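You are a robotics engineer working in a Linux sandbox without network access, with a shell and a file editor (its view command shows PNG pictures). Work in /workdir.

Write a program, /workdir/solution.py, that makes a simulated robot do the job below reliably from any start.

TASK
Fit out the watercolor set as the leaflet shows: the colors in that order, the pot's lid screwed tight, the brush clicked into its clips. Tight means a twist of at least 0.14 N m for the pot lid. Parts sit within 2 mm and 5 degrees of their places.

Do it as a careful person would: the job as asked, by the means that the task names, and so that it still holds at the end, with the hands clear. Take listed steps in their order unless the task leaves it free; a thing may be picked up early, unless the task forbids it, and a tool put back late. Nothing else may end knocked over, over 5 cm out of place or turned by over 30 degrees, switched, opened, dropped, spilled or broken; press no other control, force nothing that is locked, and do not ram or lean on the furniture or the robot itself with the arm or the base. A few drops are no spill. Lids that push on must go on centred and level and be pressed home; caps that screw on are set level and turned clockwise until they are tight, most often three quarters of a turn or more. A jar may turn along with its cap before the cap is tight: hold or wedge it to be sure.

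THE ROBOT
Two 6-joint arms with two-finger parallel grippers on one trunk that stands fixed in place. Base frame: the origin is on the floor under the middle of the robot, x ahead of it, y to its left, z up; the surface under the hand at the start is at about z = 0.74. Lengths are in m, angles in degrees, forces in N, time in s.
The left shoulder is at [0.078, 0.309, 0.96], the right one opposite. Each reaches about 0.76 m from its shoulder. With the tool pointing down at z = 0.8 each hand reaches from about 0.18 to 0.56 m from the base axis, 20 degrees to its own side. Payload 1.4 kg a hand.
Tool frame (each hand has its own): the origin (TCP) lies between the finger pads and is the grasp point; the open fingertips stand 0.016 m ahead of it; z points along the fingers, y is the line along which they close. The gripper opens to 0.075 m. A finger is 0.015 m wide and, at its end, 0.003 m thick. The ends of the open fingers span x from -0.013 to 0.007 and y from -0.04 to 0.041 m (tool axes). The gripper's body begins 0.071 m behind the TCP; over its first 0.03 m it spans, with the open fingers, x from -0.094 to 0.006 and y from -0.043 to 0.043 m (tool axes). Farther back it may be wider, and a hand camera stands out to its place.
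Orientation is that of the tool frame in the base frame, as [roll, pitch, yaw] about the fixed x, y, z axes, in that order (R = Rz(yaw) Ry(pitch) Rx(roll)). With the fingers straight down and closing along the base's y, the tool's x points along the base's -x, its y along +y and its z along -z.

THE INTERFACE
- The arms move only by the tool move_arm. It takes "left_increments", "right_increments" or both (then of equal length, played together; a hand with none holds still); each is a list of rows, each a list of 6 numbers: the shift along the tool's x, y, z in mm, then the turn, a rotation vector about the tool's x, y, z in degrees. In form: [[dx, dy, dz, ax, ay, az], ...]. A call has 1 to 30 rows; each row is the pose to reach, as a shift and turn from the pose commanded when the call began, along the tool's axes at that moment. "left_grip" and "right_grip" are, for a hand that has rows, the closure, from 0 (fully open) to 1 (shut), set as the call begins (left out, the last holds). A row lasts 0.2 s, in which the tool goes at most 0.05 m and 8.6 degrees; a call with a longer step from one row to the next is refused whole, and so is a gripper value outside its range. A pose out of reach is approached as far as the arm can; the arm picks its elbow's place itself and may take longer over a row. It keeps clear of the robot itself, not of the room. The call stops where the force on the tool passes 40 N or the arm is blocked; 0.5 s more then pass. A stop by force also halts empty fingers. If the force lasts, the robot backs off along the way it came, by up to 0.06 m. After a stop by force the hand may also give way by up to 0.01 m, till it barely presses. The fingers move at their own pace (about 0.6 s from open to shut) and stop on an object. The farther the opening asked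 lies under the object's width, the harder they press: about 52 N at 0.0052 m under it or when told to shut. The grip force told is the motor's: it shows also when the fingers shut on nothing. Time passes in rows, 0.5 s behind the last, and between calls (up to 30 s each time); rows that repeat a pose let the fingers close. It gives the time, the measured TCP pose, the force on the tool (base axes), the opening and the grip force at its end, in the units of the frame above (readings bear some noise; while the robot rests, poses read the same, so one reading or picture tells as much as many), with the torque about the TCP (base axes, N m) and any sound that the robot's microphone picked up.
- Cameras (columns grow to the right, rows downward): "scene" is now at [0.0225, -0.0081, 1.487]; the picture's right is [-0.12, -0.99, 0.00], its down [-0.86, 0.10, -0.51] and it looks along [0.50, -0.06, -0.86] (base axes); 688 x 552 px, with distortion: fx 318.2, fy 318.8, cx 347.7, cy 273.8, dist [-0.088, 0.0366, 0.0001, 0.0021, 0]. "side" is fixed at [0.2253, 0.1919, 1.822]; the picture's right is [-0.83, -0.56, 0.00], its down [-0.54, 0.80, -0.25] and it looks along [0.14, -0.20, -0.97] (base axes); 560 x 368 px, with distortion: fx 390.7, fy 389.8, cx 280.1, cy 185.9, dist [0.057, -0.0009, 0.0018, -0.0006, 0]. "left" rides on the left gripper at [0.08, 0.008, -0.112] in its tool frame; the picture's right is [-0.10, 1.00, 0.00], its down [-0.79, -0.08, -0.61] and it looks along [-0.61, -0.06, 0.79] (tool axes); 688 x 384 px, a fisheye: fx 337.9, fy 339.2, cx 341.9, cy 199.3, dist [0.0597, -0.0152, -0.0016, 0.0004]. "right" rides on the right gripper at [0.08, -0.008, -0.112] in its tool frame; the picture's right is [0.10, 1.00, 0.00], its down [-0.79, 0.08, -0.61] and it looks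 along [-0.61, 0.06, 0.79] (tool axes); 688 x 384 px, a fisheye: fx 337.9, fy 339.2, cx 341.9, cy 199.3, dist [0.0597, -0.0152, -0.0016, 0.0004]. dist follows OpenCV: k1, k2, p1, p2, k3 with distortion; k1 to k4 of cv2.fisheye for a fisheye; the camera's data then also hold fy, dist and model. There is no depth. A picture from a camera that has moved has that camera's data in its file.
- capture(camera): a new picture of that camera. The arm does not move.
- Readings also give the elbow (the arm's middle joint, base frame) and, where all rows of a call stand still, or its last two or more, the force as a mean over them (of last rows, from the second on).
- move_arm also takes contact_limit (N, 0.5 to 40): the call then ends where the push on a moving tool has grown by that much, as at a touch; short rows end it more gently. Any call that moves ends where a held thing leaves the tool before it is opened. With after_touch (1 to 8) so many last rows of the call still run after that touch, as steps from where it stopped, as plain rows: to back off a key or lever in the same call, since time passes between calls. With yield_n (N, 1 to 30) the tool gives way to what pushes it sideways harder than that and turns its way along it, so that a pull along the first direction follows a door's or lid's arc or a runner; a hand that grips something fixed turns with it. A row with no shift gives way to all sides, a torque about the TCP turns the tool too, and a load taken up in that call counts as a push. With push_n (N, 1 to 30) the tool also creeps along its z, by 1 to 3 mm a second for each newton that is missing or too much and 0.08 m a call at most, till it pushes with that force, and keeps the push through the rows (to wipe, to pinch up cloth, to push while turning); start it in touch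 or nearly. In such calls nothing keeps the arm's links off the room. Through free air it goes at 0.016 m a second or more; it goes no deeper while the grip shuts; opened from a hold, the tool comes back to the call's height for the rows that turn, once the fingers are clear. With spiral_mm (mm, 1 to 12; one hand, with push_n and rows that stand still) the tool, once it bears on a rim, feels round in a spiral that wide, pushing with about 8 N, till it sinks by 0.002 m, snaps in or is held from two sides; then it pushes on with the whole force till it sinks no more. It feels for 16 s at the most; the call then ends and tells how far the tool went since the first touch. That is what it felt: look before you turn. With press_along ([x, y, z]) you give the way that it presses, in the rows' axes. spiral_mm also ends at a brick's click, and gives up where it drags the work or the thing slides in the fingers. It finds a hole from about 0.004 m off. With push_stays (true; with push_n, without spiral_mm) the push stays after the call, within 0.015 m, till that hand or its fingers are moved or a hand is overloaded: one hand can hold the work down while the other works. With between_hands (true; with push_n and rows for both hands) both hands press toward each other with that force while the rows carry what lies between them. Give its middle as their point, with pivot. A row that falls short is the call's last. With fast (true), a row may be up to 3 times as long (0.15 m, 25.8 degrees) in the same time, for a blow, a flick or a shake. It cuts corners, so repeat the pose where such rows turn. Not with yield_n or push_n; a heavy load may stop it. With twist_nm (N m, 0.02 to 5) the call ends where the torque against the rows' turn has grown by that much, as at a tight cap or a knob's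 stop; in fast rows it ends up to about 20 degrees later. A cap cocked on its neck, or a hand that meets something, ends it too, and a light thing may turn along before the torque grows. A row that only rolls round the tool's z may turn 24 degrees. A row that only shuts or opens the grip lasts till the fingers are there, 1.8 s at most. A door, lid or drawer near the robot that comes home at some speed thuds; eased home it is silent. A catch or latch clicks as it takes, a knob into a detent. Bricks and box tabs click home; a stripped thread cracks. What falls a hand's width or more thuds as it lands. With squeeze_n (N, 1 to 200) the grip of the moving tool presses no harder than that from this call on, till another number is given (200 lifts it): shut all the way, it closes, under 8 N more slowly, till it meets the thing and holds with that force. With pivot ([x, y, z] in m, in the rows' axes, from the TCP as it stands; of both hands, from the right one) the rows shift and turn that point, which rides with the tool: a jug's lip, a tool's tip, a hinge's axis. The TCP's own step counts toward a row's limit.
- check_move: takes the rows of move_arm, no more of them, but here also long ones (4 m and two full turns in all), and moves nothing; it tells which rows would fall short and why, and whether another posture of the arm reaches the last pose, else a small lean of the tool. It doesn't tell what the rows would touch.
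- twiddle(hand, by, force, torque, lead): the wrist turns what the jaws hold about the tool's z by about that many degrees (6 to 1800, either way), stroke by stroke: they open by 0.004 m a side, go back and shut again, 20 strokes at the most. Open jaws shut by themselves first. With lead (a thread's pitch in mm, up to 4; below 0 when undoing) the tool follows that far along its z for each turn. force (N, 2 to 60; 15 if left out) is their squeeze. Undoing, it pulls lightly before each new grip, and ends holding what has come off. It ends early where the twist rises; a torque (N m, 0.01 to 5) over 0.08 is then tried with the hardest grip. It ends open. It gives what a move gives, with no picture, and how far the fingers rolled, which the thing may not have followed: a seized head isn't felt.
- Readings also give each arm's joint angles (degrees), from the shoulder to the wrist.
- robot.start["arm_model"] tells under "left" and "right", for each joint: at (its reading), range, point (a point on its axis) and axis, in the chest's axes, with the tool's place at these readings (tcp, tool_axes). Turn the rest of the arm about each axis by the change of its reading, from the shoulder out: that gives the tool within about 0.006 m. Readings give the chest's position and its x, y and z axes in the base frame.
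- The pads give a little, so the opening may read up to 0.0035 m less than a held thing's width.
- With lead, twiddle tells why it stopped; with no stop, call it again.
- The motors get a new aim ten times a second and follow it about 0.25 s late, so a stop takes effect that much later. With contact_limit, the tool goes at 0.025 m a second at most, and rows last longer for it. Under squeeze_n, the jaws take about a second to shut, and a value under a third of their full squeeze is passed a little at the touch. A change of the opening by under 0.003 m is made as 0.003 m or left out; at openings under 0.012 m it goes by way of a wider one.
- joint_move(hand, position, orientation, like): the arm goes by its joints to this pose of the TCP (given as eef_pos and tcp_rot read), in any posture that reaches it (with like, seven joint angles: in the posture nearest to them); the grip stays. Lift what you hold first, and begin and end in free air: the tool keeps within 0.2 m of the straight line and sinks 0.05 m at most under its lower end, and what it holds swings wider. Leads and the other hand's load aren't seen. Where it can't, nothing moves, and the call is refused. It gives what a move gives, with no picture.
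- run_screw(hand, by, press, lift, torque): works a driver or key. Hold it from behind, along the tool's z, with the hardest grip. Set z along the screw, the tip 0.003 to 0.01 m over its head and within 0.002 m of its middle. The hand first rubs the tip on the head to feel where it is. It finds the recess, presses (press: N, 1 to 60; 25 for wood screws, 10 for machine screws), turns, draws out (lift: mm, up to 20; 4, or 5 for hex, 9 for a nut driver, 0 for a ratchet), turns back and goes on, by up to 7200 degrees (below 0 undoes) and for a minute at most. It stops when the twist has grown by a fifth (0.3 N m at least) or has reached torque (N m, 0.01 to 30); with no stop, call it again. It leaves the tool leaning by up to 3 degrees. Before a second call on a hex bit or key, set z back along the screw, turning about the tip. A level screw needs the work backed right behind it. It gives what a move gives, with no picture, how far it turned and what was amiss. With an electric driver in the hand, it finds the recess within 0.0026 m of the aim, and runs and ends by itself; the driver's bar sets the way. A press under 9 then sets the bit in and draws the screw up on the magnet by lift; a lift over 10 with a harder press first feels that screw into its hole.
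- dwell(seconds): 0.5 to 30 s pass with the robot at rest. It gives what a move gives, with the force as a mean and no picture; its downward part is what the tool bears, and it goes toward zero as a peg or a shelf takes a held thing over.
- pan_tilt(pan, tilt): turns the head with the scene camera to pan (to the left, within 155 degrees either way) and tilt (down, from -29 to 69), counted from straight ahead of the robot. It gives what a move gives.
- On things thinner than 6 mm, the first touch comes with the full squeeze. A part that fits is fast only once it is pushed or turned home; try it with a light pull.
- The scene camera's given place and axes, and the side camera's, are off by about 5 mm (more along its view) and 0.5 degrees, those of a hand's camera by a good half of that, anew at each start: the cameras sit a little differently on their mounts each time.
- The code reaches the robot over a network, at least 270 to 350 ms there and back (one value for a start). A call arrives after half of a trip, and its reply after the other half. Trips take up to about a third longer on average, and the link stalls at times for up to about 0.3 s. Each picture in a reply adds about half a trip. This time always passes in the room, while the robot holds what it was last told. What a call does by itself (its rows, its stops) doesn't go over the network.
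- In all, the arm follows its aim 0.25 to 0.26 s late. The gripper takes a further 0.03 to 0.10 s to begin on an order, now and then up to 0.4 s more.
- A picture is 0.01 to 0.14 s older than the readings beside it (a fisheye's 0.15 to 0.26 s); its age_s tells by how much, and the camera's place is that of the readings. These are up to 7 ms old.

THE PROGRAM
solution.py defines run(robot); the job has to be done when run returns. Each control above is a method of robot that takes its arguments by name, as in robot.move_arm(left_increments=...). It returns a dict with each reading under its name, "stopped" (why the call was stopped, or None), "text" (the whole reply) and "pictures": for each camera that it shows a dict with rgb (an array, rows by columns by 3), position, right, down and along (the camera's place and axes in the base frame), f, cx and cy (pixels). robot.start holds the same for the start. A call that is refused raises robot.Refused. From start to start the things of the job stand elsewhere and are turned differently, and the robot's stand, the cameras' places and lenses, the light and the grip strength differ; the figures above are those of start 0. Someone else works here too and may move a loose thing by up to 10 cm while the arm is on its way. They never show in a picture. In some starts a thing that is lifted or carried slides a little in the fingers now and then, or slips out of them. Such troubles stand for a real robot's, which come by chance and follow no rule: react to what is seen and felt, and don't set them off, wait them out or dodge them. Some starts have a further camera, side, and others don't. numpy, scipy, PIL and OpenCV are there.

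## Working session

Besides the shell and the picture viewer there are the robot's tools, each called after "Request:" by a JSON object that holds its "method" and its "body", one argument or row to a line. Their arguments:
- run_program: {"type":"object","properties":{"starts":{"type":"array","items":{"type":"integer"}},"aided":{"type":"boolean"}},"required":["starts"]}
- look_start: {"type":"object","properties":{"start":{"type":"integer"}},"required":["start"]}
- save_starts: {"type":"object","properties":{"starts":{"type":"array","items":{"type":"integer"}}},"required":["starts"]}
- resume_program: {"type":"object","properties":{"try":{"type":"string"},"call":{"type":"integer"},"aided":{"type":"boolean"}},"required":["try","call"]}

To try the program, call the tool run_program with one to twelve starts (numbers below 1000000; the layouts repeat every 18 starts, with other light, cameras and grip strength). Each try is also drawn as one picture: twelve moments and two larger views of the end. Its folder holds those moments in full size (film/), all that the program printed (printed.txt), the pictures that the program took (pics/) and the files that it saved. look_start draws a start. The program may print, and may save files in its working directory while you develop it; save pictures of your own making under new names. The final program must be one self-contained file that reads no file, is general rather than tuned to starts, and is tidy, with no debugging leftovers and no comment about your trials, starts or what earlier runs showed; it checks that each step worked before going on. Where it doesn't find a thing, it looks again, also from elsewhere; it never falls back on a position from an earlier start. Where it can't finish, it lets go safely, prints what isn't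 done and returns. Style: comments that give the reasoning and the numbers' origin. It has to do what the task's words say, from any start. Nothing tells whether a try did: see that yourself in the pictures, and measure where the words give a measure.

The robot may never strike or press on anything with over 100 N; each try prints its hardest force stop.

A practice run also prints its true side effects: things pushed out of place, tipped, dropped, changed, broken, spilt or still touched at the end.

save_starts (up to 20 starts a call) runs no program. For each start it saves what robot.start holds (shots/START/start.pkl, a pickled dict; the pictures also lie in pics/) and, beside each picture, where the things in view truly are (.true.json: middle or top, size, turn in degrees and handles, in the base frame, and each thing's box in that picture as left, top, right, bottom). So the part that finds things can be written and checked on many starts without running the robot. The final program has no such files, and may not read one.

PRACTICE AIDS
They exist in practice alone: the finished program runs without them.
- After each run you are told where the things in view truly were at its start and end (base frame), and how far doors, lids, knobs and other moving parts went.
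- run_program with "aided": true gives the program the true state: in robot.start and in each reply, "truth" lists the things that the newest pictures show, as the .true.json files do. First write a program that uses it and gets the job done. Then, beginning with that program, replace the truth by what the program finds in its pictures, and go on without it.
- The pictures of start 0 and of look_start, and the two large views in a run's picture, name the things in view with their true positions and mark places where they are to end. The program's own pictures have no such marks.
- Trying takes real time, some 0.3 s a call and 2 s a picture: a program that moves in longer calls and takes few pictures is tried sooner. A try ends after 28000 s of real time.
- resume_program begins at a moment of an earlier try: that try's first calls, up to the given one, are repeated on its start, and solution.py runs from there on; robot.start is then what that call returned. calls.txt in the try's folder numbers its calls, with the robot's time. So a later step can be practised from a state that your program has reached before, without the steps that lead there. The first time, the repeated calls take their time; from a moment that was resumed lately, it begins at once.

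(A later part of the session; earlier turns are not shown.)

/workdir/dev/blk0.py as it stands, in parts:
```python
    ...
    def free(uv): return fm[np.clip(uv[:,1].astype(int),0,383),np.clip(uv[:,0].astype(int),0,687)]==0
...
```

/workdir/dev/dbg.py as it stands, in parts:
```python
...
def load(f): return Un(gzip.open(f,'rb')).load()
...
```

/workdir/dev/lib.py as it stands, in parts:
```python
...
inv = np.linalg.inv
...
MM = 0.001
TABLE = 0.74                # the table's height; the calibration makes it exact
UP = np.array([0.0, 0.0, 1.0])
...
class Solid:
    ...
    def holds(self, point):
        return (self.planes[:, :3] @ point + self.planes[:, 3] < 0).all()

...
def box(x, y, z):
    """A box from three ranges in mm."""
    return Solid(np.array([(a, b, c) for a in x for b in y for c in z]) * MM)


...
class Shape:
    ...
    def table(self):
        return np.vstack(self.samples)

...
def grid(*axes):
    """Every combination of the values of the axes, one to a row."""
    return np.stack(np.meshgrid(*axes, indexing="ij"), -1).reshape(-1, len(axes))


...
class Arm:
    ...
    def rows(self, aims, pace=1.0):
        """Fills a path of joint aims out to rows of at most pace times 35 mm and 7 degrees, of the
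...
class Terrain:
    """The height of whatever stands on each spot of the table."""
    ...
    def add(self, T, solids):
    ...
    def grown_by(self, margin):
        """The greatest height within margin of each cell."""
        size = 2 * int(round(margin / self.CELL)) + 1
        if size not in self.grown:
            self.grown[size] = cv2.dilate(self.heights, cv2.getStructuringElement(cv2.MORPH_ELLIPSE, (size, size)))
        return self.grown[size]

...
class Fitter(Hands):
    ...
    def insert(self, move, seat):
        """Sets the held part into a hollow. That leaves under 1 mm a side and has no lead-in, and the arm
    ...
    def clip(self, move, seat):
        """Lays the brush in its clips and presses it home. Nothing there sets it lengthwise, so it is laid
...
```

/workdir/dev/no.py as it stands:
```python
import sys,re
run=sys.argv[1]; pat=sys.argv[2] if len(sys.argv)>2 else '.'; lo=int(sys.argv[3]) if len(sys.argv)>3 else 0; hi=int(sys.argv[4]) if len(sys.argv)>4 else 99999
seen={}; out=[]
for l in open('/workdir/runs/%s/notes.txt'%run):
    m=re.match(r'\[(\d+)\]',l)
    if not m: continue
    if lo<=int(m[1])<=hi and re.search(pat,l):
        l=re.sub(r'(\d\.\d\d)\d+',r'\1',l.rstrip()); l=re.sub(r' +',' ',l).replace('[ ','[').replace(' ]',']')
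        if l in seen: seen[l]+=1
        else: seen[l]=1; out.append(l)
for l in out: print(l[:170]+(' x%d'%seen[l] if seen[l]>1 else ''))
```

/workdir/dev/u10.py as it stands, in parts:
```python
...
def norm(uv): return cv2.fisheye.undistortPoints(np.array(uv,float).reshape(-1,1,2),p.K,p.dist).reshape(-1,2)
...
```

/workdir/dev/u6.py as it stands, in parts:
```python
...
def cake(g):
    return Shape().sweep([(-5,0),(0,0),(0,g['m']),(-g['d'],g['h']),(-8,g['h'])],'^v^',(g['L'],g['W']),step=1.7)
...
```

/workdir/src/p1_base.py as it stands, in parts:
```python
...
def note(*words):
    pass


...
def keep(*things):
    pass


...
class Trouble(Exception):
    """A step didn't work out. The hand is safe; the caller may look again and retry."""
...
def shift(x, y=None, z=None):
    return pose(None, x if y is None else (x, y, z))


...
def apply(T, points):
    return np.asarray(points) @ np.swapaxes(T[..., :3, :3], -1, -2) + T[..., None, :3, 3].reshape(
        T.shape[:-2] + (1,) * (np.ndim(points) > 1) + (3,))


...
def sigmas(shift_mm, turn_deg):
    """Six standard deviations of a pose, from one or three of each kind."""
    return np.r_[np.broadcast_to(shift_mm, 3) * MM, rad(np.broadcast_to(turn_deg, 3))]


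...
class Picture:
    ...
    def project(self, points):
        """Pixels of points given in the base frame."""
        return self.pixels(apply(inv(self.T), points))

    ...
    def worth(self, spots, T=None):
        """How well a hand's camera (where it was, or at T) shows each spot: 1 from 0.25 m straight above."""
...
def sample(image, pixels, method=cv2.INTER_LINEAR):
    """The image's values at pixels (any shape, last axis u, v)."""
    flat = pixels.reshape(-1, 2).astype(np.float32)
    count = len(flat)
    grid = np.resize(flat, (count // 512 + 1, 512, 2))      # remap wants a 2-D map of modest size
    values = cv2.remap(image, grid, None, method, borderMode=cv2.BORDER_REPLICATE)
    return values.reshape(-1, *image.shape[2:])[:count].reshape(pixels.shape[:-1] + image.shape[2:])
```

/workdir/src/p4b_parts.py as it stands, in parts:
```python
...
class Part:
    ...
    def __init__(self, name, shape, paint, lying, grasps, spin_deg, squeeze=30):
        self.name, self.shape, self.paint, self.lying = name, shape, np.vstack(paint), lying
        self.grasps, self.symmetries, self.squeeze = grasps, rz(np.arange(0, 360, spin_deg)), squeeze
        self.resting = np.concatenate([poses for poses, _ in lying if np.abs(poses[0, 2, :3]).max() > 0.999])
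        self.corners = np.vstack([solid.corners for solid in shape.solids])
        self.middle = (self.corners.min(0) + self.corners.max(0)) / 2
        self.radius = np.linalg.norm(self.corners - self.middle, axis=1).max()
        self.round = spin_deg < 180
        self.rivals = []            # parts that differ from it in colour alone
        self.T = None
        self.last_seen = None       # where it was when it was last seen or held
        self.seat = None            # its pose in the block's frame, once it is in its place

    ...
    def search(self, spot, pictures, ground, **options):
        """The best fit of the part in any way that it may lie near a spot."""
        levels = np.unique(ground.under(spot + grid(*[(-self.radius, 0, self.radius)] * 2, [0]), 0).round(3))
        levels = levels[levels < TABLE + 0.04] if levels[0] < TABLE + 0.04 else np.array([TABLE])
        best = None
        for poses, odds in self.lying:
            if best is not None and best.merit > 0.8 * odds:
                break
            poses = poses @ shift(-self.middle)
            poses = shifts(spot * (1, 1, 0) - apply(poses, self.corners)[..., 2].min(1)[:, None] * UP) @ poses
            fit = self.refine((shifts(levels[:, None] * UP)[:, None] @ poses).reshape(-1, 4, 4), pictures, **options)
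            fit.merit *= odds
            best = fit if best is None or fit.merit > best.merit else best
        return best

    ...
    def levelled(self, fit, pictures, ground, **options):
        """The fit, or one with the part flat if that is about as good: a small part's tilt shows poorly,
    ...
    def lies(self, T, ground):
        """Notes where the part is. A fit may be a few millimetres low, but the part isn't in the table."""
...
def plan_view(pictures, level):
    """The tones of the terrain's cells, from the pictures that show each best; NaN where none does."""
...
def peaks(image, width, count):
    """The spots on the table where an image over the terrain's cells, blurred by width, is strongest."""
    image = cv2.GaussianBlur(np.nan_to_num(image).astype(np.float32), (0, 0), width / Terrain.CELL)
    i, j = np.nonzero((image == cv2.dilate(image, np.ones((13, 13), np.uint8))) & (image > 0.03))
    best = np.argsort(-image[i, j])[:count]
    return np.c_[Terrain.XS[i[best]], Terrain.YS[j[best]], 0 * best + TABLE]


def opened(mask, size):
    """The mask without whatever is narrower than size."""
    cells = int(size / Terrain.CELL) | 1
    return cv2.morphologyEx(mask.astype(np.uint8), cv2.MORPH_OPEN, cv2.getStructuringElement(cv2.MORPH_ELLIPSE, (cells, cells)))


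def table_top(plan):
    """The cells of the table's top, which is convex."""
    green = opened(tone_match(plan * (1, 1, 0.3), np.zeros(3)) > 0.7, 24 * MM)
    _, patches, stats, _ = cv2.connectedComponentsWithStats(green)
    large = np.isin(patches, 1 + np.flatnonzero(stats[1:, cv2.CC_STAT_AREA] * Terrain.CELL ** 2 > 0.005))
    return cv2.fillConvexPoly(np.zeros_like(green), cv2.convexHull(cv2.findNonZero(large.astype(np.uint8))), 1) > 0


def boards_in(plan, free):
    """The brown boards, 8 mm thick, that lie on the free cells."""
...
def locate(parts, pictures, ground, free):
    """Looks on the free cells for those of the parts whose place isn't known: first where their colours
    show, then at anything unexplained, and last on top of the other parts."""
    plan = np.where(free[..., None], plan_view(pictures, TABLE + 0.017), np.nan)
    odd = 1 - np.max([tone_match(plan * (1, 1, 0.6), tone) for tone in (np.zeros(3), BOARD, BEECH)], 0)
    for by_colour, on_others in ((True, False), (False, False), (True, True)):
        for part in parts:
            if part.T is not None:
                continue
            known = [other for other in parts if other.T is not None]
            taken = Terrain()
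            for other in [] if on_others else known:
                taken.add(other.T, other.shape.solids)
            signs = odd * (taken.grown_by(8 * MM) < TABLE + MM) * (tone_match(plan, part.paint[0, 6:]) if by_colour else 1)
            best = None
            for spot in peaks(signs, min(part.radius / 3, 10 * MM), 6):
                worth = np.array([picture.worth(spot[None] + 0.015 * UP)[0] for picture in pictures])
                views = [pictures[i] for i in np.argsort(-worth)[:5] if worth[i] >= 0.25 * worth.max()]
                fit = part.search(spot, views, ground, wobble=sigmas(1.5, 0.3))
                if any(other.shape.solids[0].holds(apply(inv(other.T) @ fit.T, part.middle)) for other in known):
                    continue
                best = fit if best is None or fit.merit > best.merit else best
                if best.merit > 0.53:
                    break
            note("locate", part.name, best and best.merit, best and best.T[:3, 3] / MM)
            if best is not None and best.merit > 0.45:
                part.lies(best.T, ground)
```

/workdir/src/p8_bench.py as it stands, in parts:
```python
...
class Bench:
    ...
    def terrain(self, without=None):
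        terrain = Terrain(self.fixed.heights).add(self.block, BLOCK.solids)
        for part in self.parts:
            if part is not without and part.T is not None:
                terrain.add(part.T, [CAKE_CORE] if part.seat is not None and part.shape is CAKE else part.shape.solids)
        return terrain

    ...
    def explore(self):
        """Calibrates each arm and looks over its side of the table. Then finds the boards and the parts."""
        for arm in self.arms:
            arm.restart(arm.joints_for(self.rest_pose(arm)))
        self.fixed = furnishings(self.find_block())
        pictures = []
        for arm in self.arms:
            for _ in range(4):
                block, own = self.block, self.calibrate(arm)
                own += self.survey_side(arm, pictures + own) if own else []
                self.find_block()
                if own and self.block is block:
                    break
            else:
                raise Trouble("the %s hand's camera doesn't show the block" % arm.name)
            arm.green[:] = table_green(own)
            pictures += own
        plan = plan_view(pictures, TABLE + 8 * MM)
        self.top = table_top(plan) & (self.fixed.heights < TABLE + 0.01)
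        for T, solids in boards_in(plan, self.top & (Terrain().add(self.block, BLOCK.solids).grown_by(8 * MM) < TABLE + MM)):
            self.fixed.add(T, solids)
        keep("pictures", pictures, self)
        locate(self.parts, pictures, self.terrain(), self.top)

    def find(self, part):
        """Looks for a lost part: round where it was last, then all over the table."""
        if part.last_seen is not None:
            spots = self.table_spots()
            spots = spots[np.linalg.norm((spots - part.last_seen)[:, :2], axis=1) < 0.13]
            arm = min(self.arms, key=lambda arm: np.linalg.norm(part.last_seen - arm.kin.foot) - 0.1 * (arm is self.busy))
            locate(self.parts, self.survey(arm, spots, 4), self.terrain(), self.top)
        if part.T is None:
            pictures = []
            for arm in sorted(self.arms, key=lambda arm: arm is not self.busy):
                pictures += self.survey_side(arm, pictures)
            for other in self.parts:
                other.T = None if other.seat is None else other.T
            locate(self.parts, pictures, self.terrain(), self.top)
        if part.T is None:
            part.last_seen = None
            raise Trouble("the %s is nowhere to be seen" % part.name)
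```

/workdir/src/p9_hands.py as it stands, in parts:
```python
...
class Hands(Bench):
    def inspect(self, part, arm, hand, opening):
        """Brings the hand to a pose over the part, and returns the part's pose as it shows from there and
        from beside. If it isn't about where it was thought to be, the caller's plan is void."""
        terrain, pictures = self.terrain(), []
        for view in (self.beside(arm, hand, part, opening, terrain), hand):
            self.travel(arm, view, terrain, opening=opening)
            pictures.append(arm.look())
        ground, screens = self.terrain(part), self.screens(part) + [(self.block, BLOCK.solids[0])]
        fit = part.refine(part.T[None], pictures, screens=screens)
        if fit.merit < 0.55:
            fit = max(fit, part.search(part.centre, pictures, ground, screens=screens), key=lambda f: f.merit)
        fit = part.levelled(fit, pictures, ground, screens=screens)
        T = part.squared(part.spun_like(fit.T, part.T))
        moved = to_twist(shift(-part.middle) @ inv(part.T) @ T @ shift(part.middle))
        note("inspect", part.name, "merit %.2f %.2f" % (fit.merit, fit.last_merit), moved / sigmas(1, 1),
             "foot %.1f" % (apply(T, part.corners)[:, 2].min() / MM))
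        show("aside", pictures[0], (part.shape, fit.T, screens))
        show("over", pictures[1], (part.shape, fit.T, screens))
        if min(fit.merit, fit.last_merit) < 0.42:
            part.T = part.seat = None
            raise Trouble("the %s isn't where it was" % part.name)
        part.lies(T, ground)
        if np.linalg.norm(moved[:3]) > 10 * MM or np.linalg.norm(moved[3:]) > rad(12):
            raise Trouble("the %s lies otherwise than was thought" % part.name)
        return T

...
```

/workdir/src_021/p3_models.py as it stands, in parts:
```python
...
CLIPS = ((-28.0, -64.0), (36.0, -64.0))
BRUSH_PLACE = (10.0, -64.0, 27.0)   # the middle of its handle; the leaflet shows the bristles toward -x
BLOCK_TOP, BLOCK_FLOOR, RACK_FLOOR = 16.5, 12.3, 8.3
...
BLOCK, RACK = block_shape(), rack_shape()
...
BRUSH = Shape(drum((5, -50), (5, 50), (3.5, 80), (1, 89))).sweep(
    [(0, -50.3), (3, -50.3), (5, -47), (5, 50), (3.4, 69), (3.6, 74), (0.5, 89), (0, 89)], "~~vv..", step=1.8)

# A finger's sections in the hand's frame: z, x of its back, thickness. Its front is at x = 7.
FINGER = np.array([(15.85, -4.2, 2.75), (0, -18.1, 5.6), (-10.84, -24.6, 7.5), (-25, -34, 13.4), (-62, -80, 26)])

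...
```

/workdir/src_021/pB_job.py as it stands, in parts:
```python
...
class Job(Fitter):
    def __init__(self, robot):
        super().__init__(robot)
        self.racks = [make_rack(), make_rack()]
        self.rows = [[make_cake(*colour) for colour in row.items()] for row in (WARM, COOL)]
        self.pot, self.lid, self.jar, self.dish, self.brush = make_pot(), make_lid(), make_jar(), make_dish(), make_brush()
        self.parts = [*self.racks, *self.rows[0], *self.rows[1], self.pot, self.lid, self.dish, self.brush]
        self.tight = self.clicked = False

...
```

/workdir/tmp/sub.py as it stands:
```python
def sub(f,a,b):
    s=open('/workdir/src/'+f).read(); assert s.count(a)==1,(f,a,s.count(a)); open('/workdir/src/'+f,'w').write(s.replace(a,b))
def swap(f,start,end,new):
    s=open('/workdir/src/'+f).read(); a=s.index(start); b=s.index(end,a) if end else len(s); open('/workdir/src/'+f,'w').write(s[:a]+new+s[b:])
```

View /workdir/tmp/a.png

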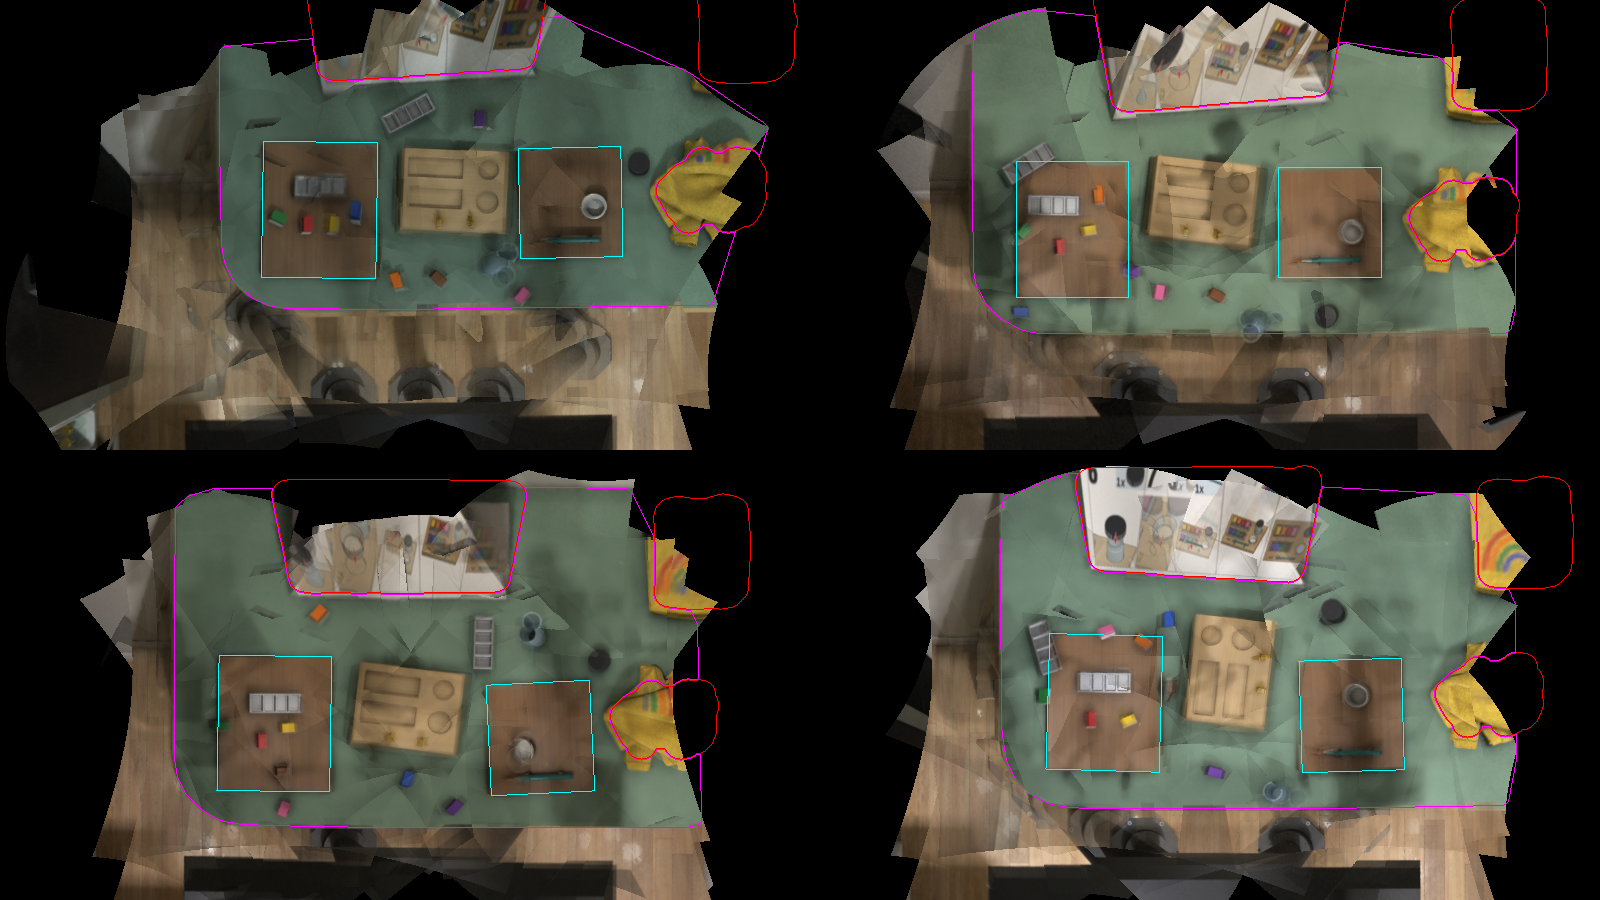

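```bash
cd /workdir/dev; export OMP_NUM_THREADS=1; python no.py 021_start11 'MARK brush|inspect brush|in clips|press|TRUE brush|JUDGE brush'; python no.py 021_start3 'MARK brush|inspect brush|in clips|press|TRUE brush|JUDGE brush'; cat > xn.py <<'E'
from xl import *
ims=[]
for r in sys.argv[1:]:
    (things,_,tr)=load(glob.glob('../runs/'+r+'/keep_*pictures.pkl')[0]); pictures,job=things
    b=[x for x in tr if 'block' in x['name']][0]; W=job.block@inv(shift(*b['centre'][:2],.74)@rz(b['yaw']))
    t=[x for x in tr if 'brush' in x['name'] and 'board' not in x['name']][0]; T=W@shift(*t['centre'][:2],.757)@rz(t['yaw'])
    p=max(pictures,key=lambda p:p.worth(apply(T,[(-.07,0,0),(.07,0,0)])).min())
    g=grid(np.arange(-.025,.025,.0002),np.arange(-.08,.08,.0002),[0])[:,[1,0,2]]
    im=sample(p.rgb,p.project(apply(T,g)),cv2.INTER_CUBIC).reshape(250,-1,3); im=np.clip(255*(im/255.)**.6,0,255).astype(np.uint8)[:,:,::-1].copy()
    for x in range(-80,81,10): cv2.line(im,(400+5*x,0),(400+5*x,14 if x else 30),(0,0,255))
    ims.append(im)
cv2.imwrite('../tmp/a.png',np.vstack([np.hstack(ims[i:i+2]) for i in range(0,len(ims),2)]))
E
python xn.py 022_start0 022_start2 022_start10 022_start11
```

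```text
[151] pressed [-4.8 2.7 -2.4] [1.7, -1.2, 1.5]
[164] pressed [-3.9 1.8 -3.5] [0.3, -0.8, 0.8]
[1095] MARK brush real 4436 clock 2290.4
[1099] inspect brush merit 0.54 0.51 [1.9 0.3 -1.2 -0.9 1.7 0.] foot 755.1
[1112] in clips 0.56 [-0.4 -0.2 3.7] [0.4 0.4 1.8]
[1112] TRUE brush [-1.9 -1. 2.] tilt 8 yaw 1.0 [0.76, 0.77]
[1118] in clips 0.51 [0.8 0.2 -2.2] [0. 0.4 0.3]
[1118] TRUE brush [1.4 0.3 1.] tilt 7 yaw 0.0 [0.76, 0.77]
[1122] in clips 0.57 [-0.6 -0.2 3.5] [0.1 0.8 0.6]
[1122] TRUE brush [-1.7 -0. 2.] tilt 7 yaw 1.0 [0.76, 0.77]
[1126] in clips 0.51 [1. -0. -3.2] [-0.4 -0.3 -0.5]
[1126] TRUE brush [2.2 -0.9 2.] tilt 7 yaw 0.0 [0.76, 0.77]
[1130] in clips 0.53 [0.2 0.3 0.9] [0.7 0.5 0.4]
[1130] TRUE brush [-0.7 -0.2 2.] tilt 7 yaw 0.0 [0.76, 0.78]
[1131] press 10 [1.9, 0.9, 7.8] None [-0.7 -0. -0.6]
[1132] press 15 [0.9, 1.5, 12.7] snap [-1.8 -0.6 -2.1]
[1140] JUDGE brush seated 0.64/0.78 free 0.66/0.80 rise 4.5 [2.4 -0.1 -0.2 0.2 -2.4 0.] [0.2 -1. 0.2 -0.5 -0.9 7.3]
[1140] TRUE brush [0.3 -0.5 1.] tilt 7 yaw 0.0 [0.76, 0.77]
[161] pressed [-9. 5.7 -7.6] [2.1, -2.3, -0.2]
[2195] MARK brush real 8766 clock 4312.1
[2203] inspect brush merit 0.63 0.61 [-6.3 0.3 1.3 -0.1 0. -0.] foot 749.0
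[2220] in clips 0.34 [2.4 -3.7 0.2] [2.8 1.2 6.5]
[2220] TRUE brush [-0.8 -1.2 6.] tilt 16 yaw 0.0 [0.76, 0.78]
```

View /workdir/tmp/a.png

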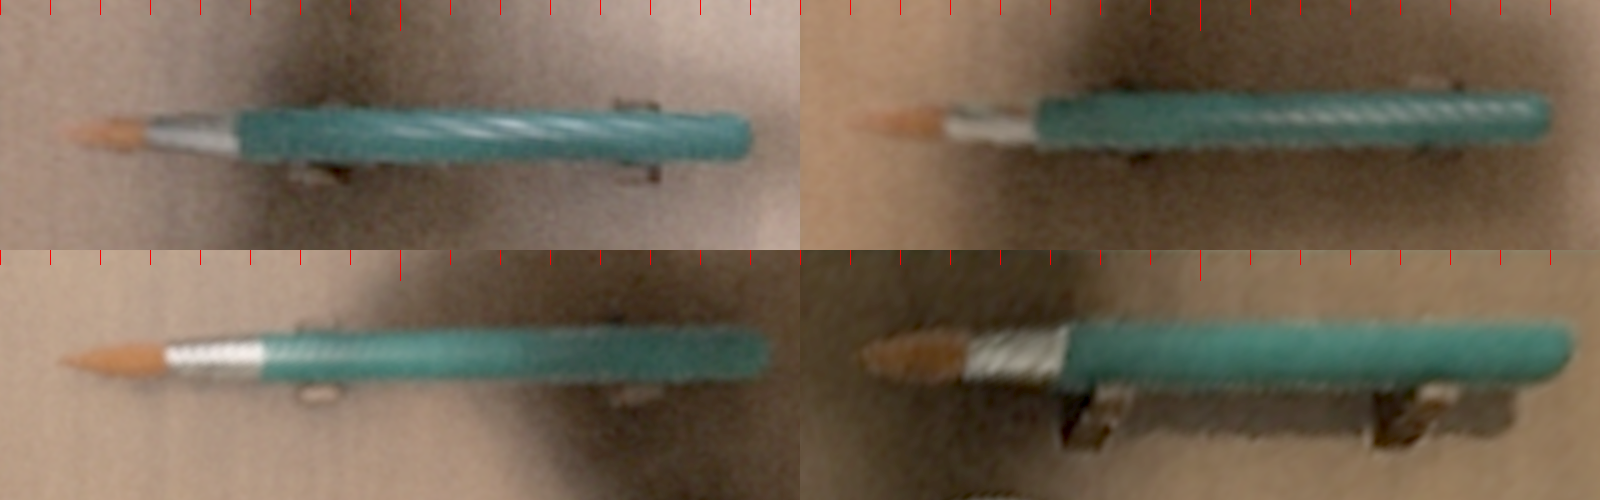

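```bash
cd /workdir; export OMP_NUM_THREADS=1; python - <<'E'
import sys; sys.path.insert(0,'tmp')
from sub import *
swap('p8_bench.py','''        plan = plan_view(pictures, TABLE + 8 * MM)''','''    def find(self''','''        self.map_table(pictures)
        keep("pictures", pictures, self)
        locate(self.parts, pictures, self.terrain(), self.top)

    def map_table(self, pictures):
        """Notes the table's free top, the boards on it and the shirts' edges, which the head's picture missed."""
        plan = plan_view(pictures, TABLE + 8 * MM)
        _, patches = cv2.connectedComponents(opened((plan[..., 0] > 0.2) & (plan[..., 1] > 0.65), 6 * MM))
        shirts = np.isin(patches, patches[self.fixed.heights > TABLE + 0.01]) & (patches > 0)
        self.fixed = Terrain(np.maximum(self.fixed.heights, Terrain(TABLE + np.float32(0.03) * shirts).grown_by(4 * MM)))
        self.top = table_top(plan) & (self.fixed.grown_by(12 * MM) < TABLE + 0.01)
        off_block = Terrain().add(self.block, BLOCK.solids).grown_by(8 * MM) < TABLE + MM
        for T, solids in boards_in(plan, self.top & off_block):
            self.fixed.add(T, solids)

''')
swap('p4b_parts.py','''            best = None
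            for spot in peaks(''',None,'''            best, odds = None, 0
            for spot in peaks(signs, min(part.radius / 3, 10 * MM), 5):
                worth = np.array([picture.worth(spot[None] + 0.015 * UP)[0] for picture in pictures])
                views = [pictures[i] for i in np.argsort(-worth)[:5] if worth[i] >= 0.25 * worth.max()]
                fit = part.search(spot, views, ground, wobble=sigmas(1.5, 0.3))
                fit = part.levelled(fit, views, ground, wobble=sigmas(1.5, 0.3))
                centre = apply(fit.T, part.middle)
                if fit.merit < 0.45 or any(other.shape.solids[0].holds(apply(inv(other.T), centre)) for other in known):
                    continue
                # A spot where a closer look has failed to show the part is tried last.
                trust = fit.merit * 0.75 ** sum(np.linalg.norm(centre - place) < 0.02 for place in part.missed_at)
                best, odds = (fit, trust) if trust > odds else (best, odds)
                if odds > 0.66:
                    break
            note("locate", part.name, best and best.merit, best and best.T[:3, 3] / MM)
            if best is not None:
                part.lies(best.T, ground)
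''')
sub('p4b_parts.py','''    plan = np.where(free[..., None], plan_view''','''    if not pictures:
        return
    plan = np.where(free[..., None], plan_view''')
sub('p4b_parts.py','''        self.seat = None            # its''','''        self.missed_at = []         # where it was looked for in vain
        self.seat = None            # its''')
sub('p4b_parts.py','''        levels = levels[levels < TABLE + 0.04] if levels[0] < TABLE + 0.04 else np.array([TABLE])
''','''        levels = levels[levels < TABLE + 0.04] if levels[0] < TABLE + 0.04 else np.array([TABLE])
        levels = np.r_[levels, TABLE + RESTS_TOP * MM] if self.shape is BRUSH else levels
''')
sub('p9_hands.py','''            part.T = part.seat = None
            raise Trouble("the %s isn't where it was"''','''            part.missed_at.append(part.centre)
            part.T = part.seat = None
            raise Trouble("the %s isn't where it was"''')
sub('p3_models.py','''BRUSH_PLACE = (10.0, -64.0, 27.0) ''','''BRUSH_PLACE = (10.0, -64.0, 29.0) ''')
sub('p3_models.py','''
# A finger's sections''','''# It comes on two rests, which hold it this high over the table.
RESTS, RESTS_TOP = [box((-1, 1), (-9, 9), (z - 5, z + 5)) for z in (-28, 36)], 16

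# A finger's sections''')
sub('pB_job.py','''        self.tight = self''','''        for cake in self.rows[0] + self.rows[1]:
            cake.rivals = [other for other in self.rows[0] + self.rows[1] if other is not cake]
        self.tight = self''')
E
python build.py; cd dev; python xl.py '022*'
```

```text
2327 lines
022_start0 19s min 0.46 
022_start1 18s min 0.55 
022_start10 24s min 0.60 brush off 4 dz -4 tilt 90/7 m0.60 at [ 439. -253.]
022_start11 30s min 0.58 
022_start2 19s min 0.58 
022_start3 22s min 0.63 
022_start4 23s min 0.59 
022_start5 13s min 0.58 
022_start6 34s min 0.58 green cake off 2 dz -1 tilt 24/34 m0.82 at [466. 311.]
022_start7 14s min 0.57 
022_start8 14s min 0.56 
022_start9 18s min 0.60 rack off 2 dz -4 tilt 0/13 m0.68 at [338. 214.] | green cake off 2 dz -4 tilt 0/0 m0.77 at [476. 355.]
```

```bash
cd /workdir; wc -l src/*.py; ls; ls dev runs | head -100
```

```text
   252 src/p1_base.py
   253 src/p2_shape.py
    83 src/p3_models.py
    51 src/p3b_grasps.py
    67 src/p4_find.py
   305 src/p4b_parts.py
    73 src/p5_kin.py
   217 src/p6_arm.py
   132 src/p7_terrain.py
   122 src/p7b_plan.py
   244 src/p8_bench.py
   149 src/p9_hands.py
   245 src/pA_fit.py
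   110 src/pB_job.py
  2303 total
build.py
dev
pics
runs
shots
solution.py
src
src_021
start0
tmp
dev:
__pycache__
blk0.py
dbg.py
full.py
kin0.py
lib.py
lib021.py
mont.py
no.py
ov.py
t1.py
t10.py
t11.py
t12.py
t13.py
t14.py
t15.py
t16.py
t2.py
t3.py
t4.py
t5.py
t6.py
t7.py
t8.py
t9.py
tt.py
u1.py
u10.py
u2.py
u3.py
u4.py
u5.py
u6.py
u7.py
u8.py
u9.py
v1.py
v2.py
v3.py
v4.py
v5.py
v6.py
v7.py
v8.py
v9.py
vis0.py
w1.py
w2.py
w3.py
w4.py
w5.py
x1.py
x2.py
x3.py
x4.py
x5.py
x6.py
x7.py
x8.py
x9.py
xa.py
xb.py
xc.py
xd.py
xe.py
xf.py
xg.py
xh.py
xi.py
xl.py
xm.py
xn.py

runs:
002_start6
003_start0
004_start8
005_start11
005_start4
005_start5
005_start8
006_start5
007_start4
007_start8
008_start1
008_start12
008_start13
008_start16
008_start18
008_start20
008_start25
008_start33
008_start6
008_start9
009_start11
010_start11
011_start17
011_start3
```

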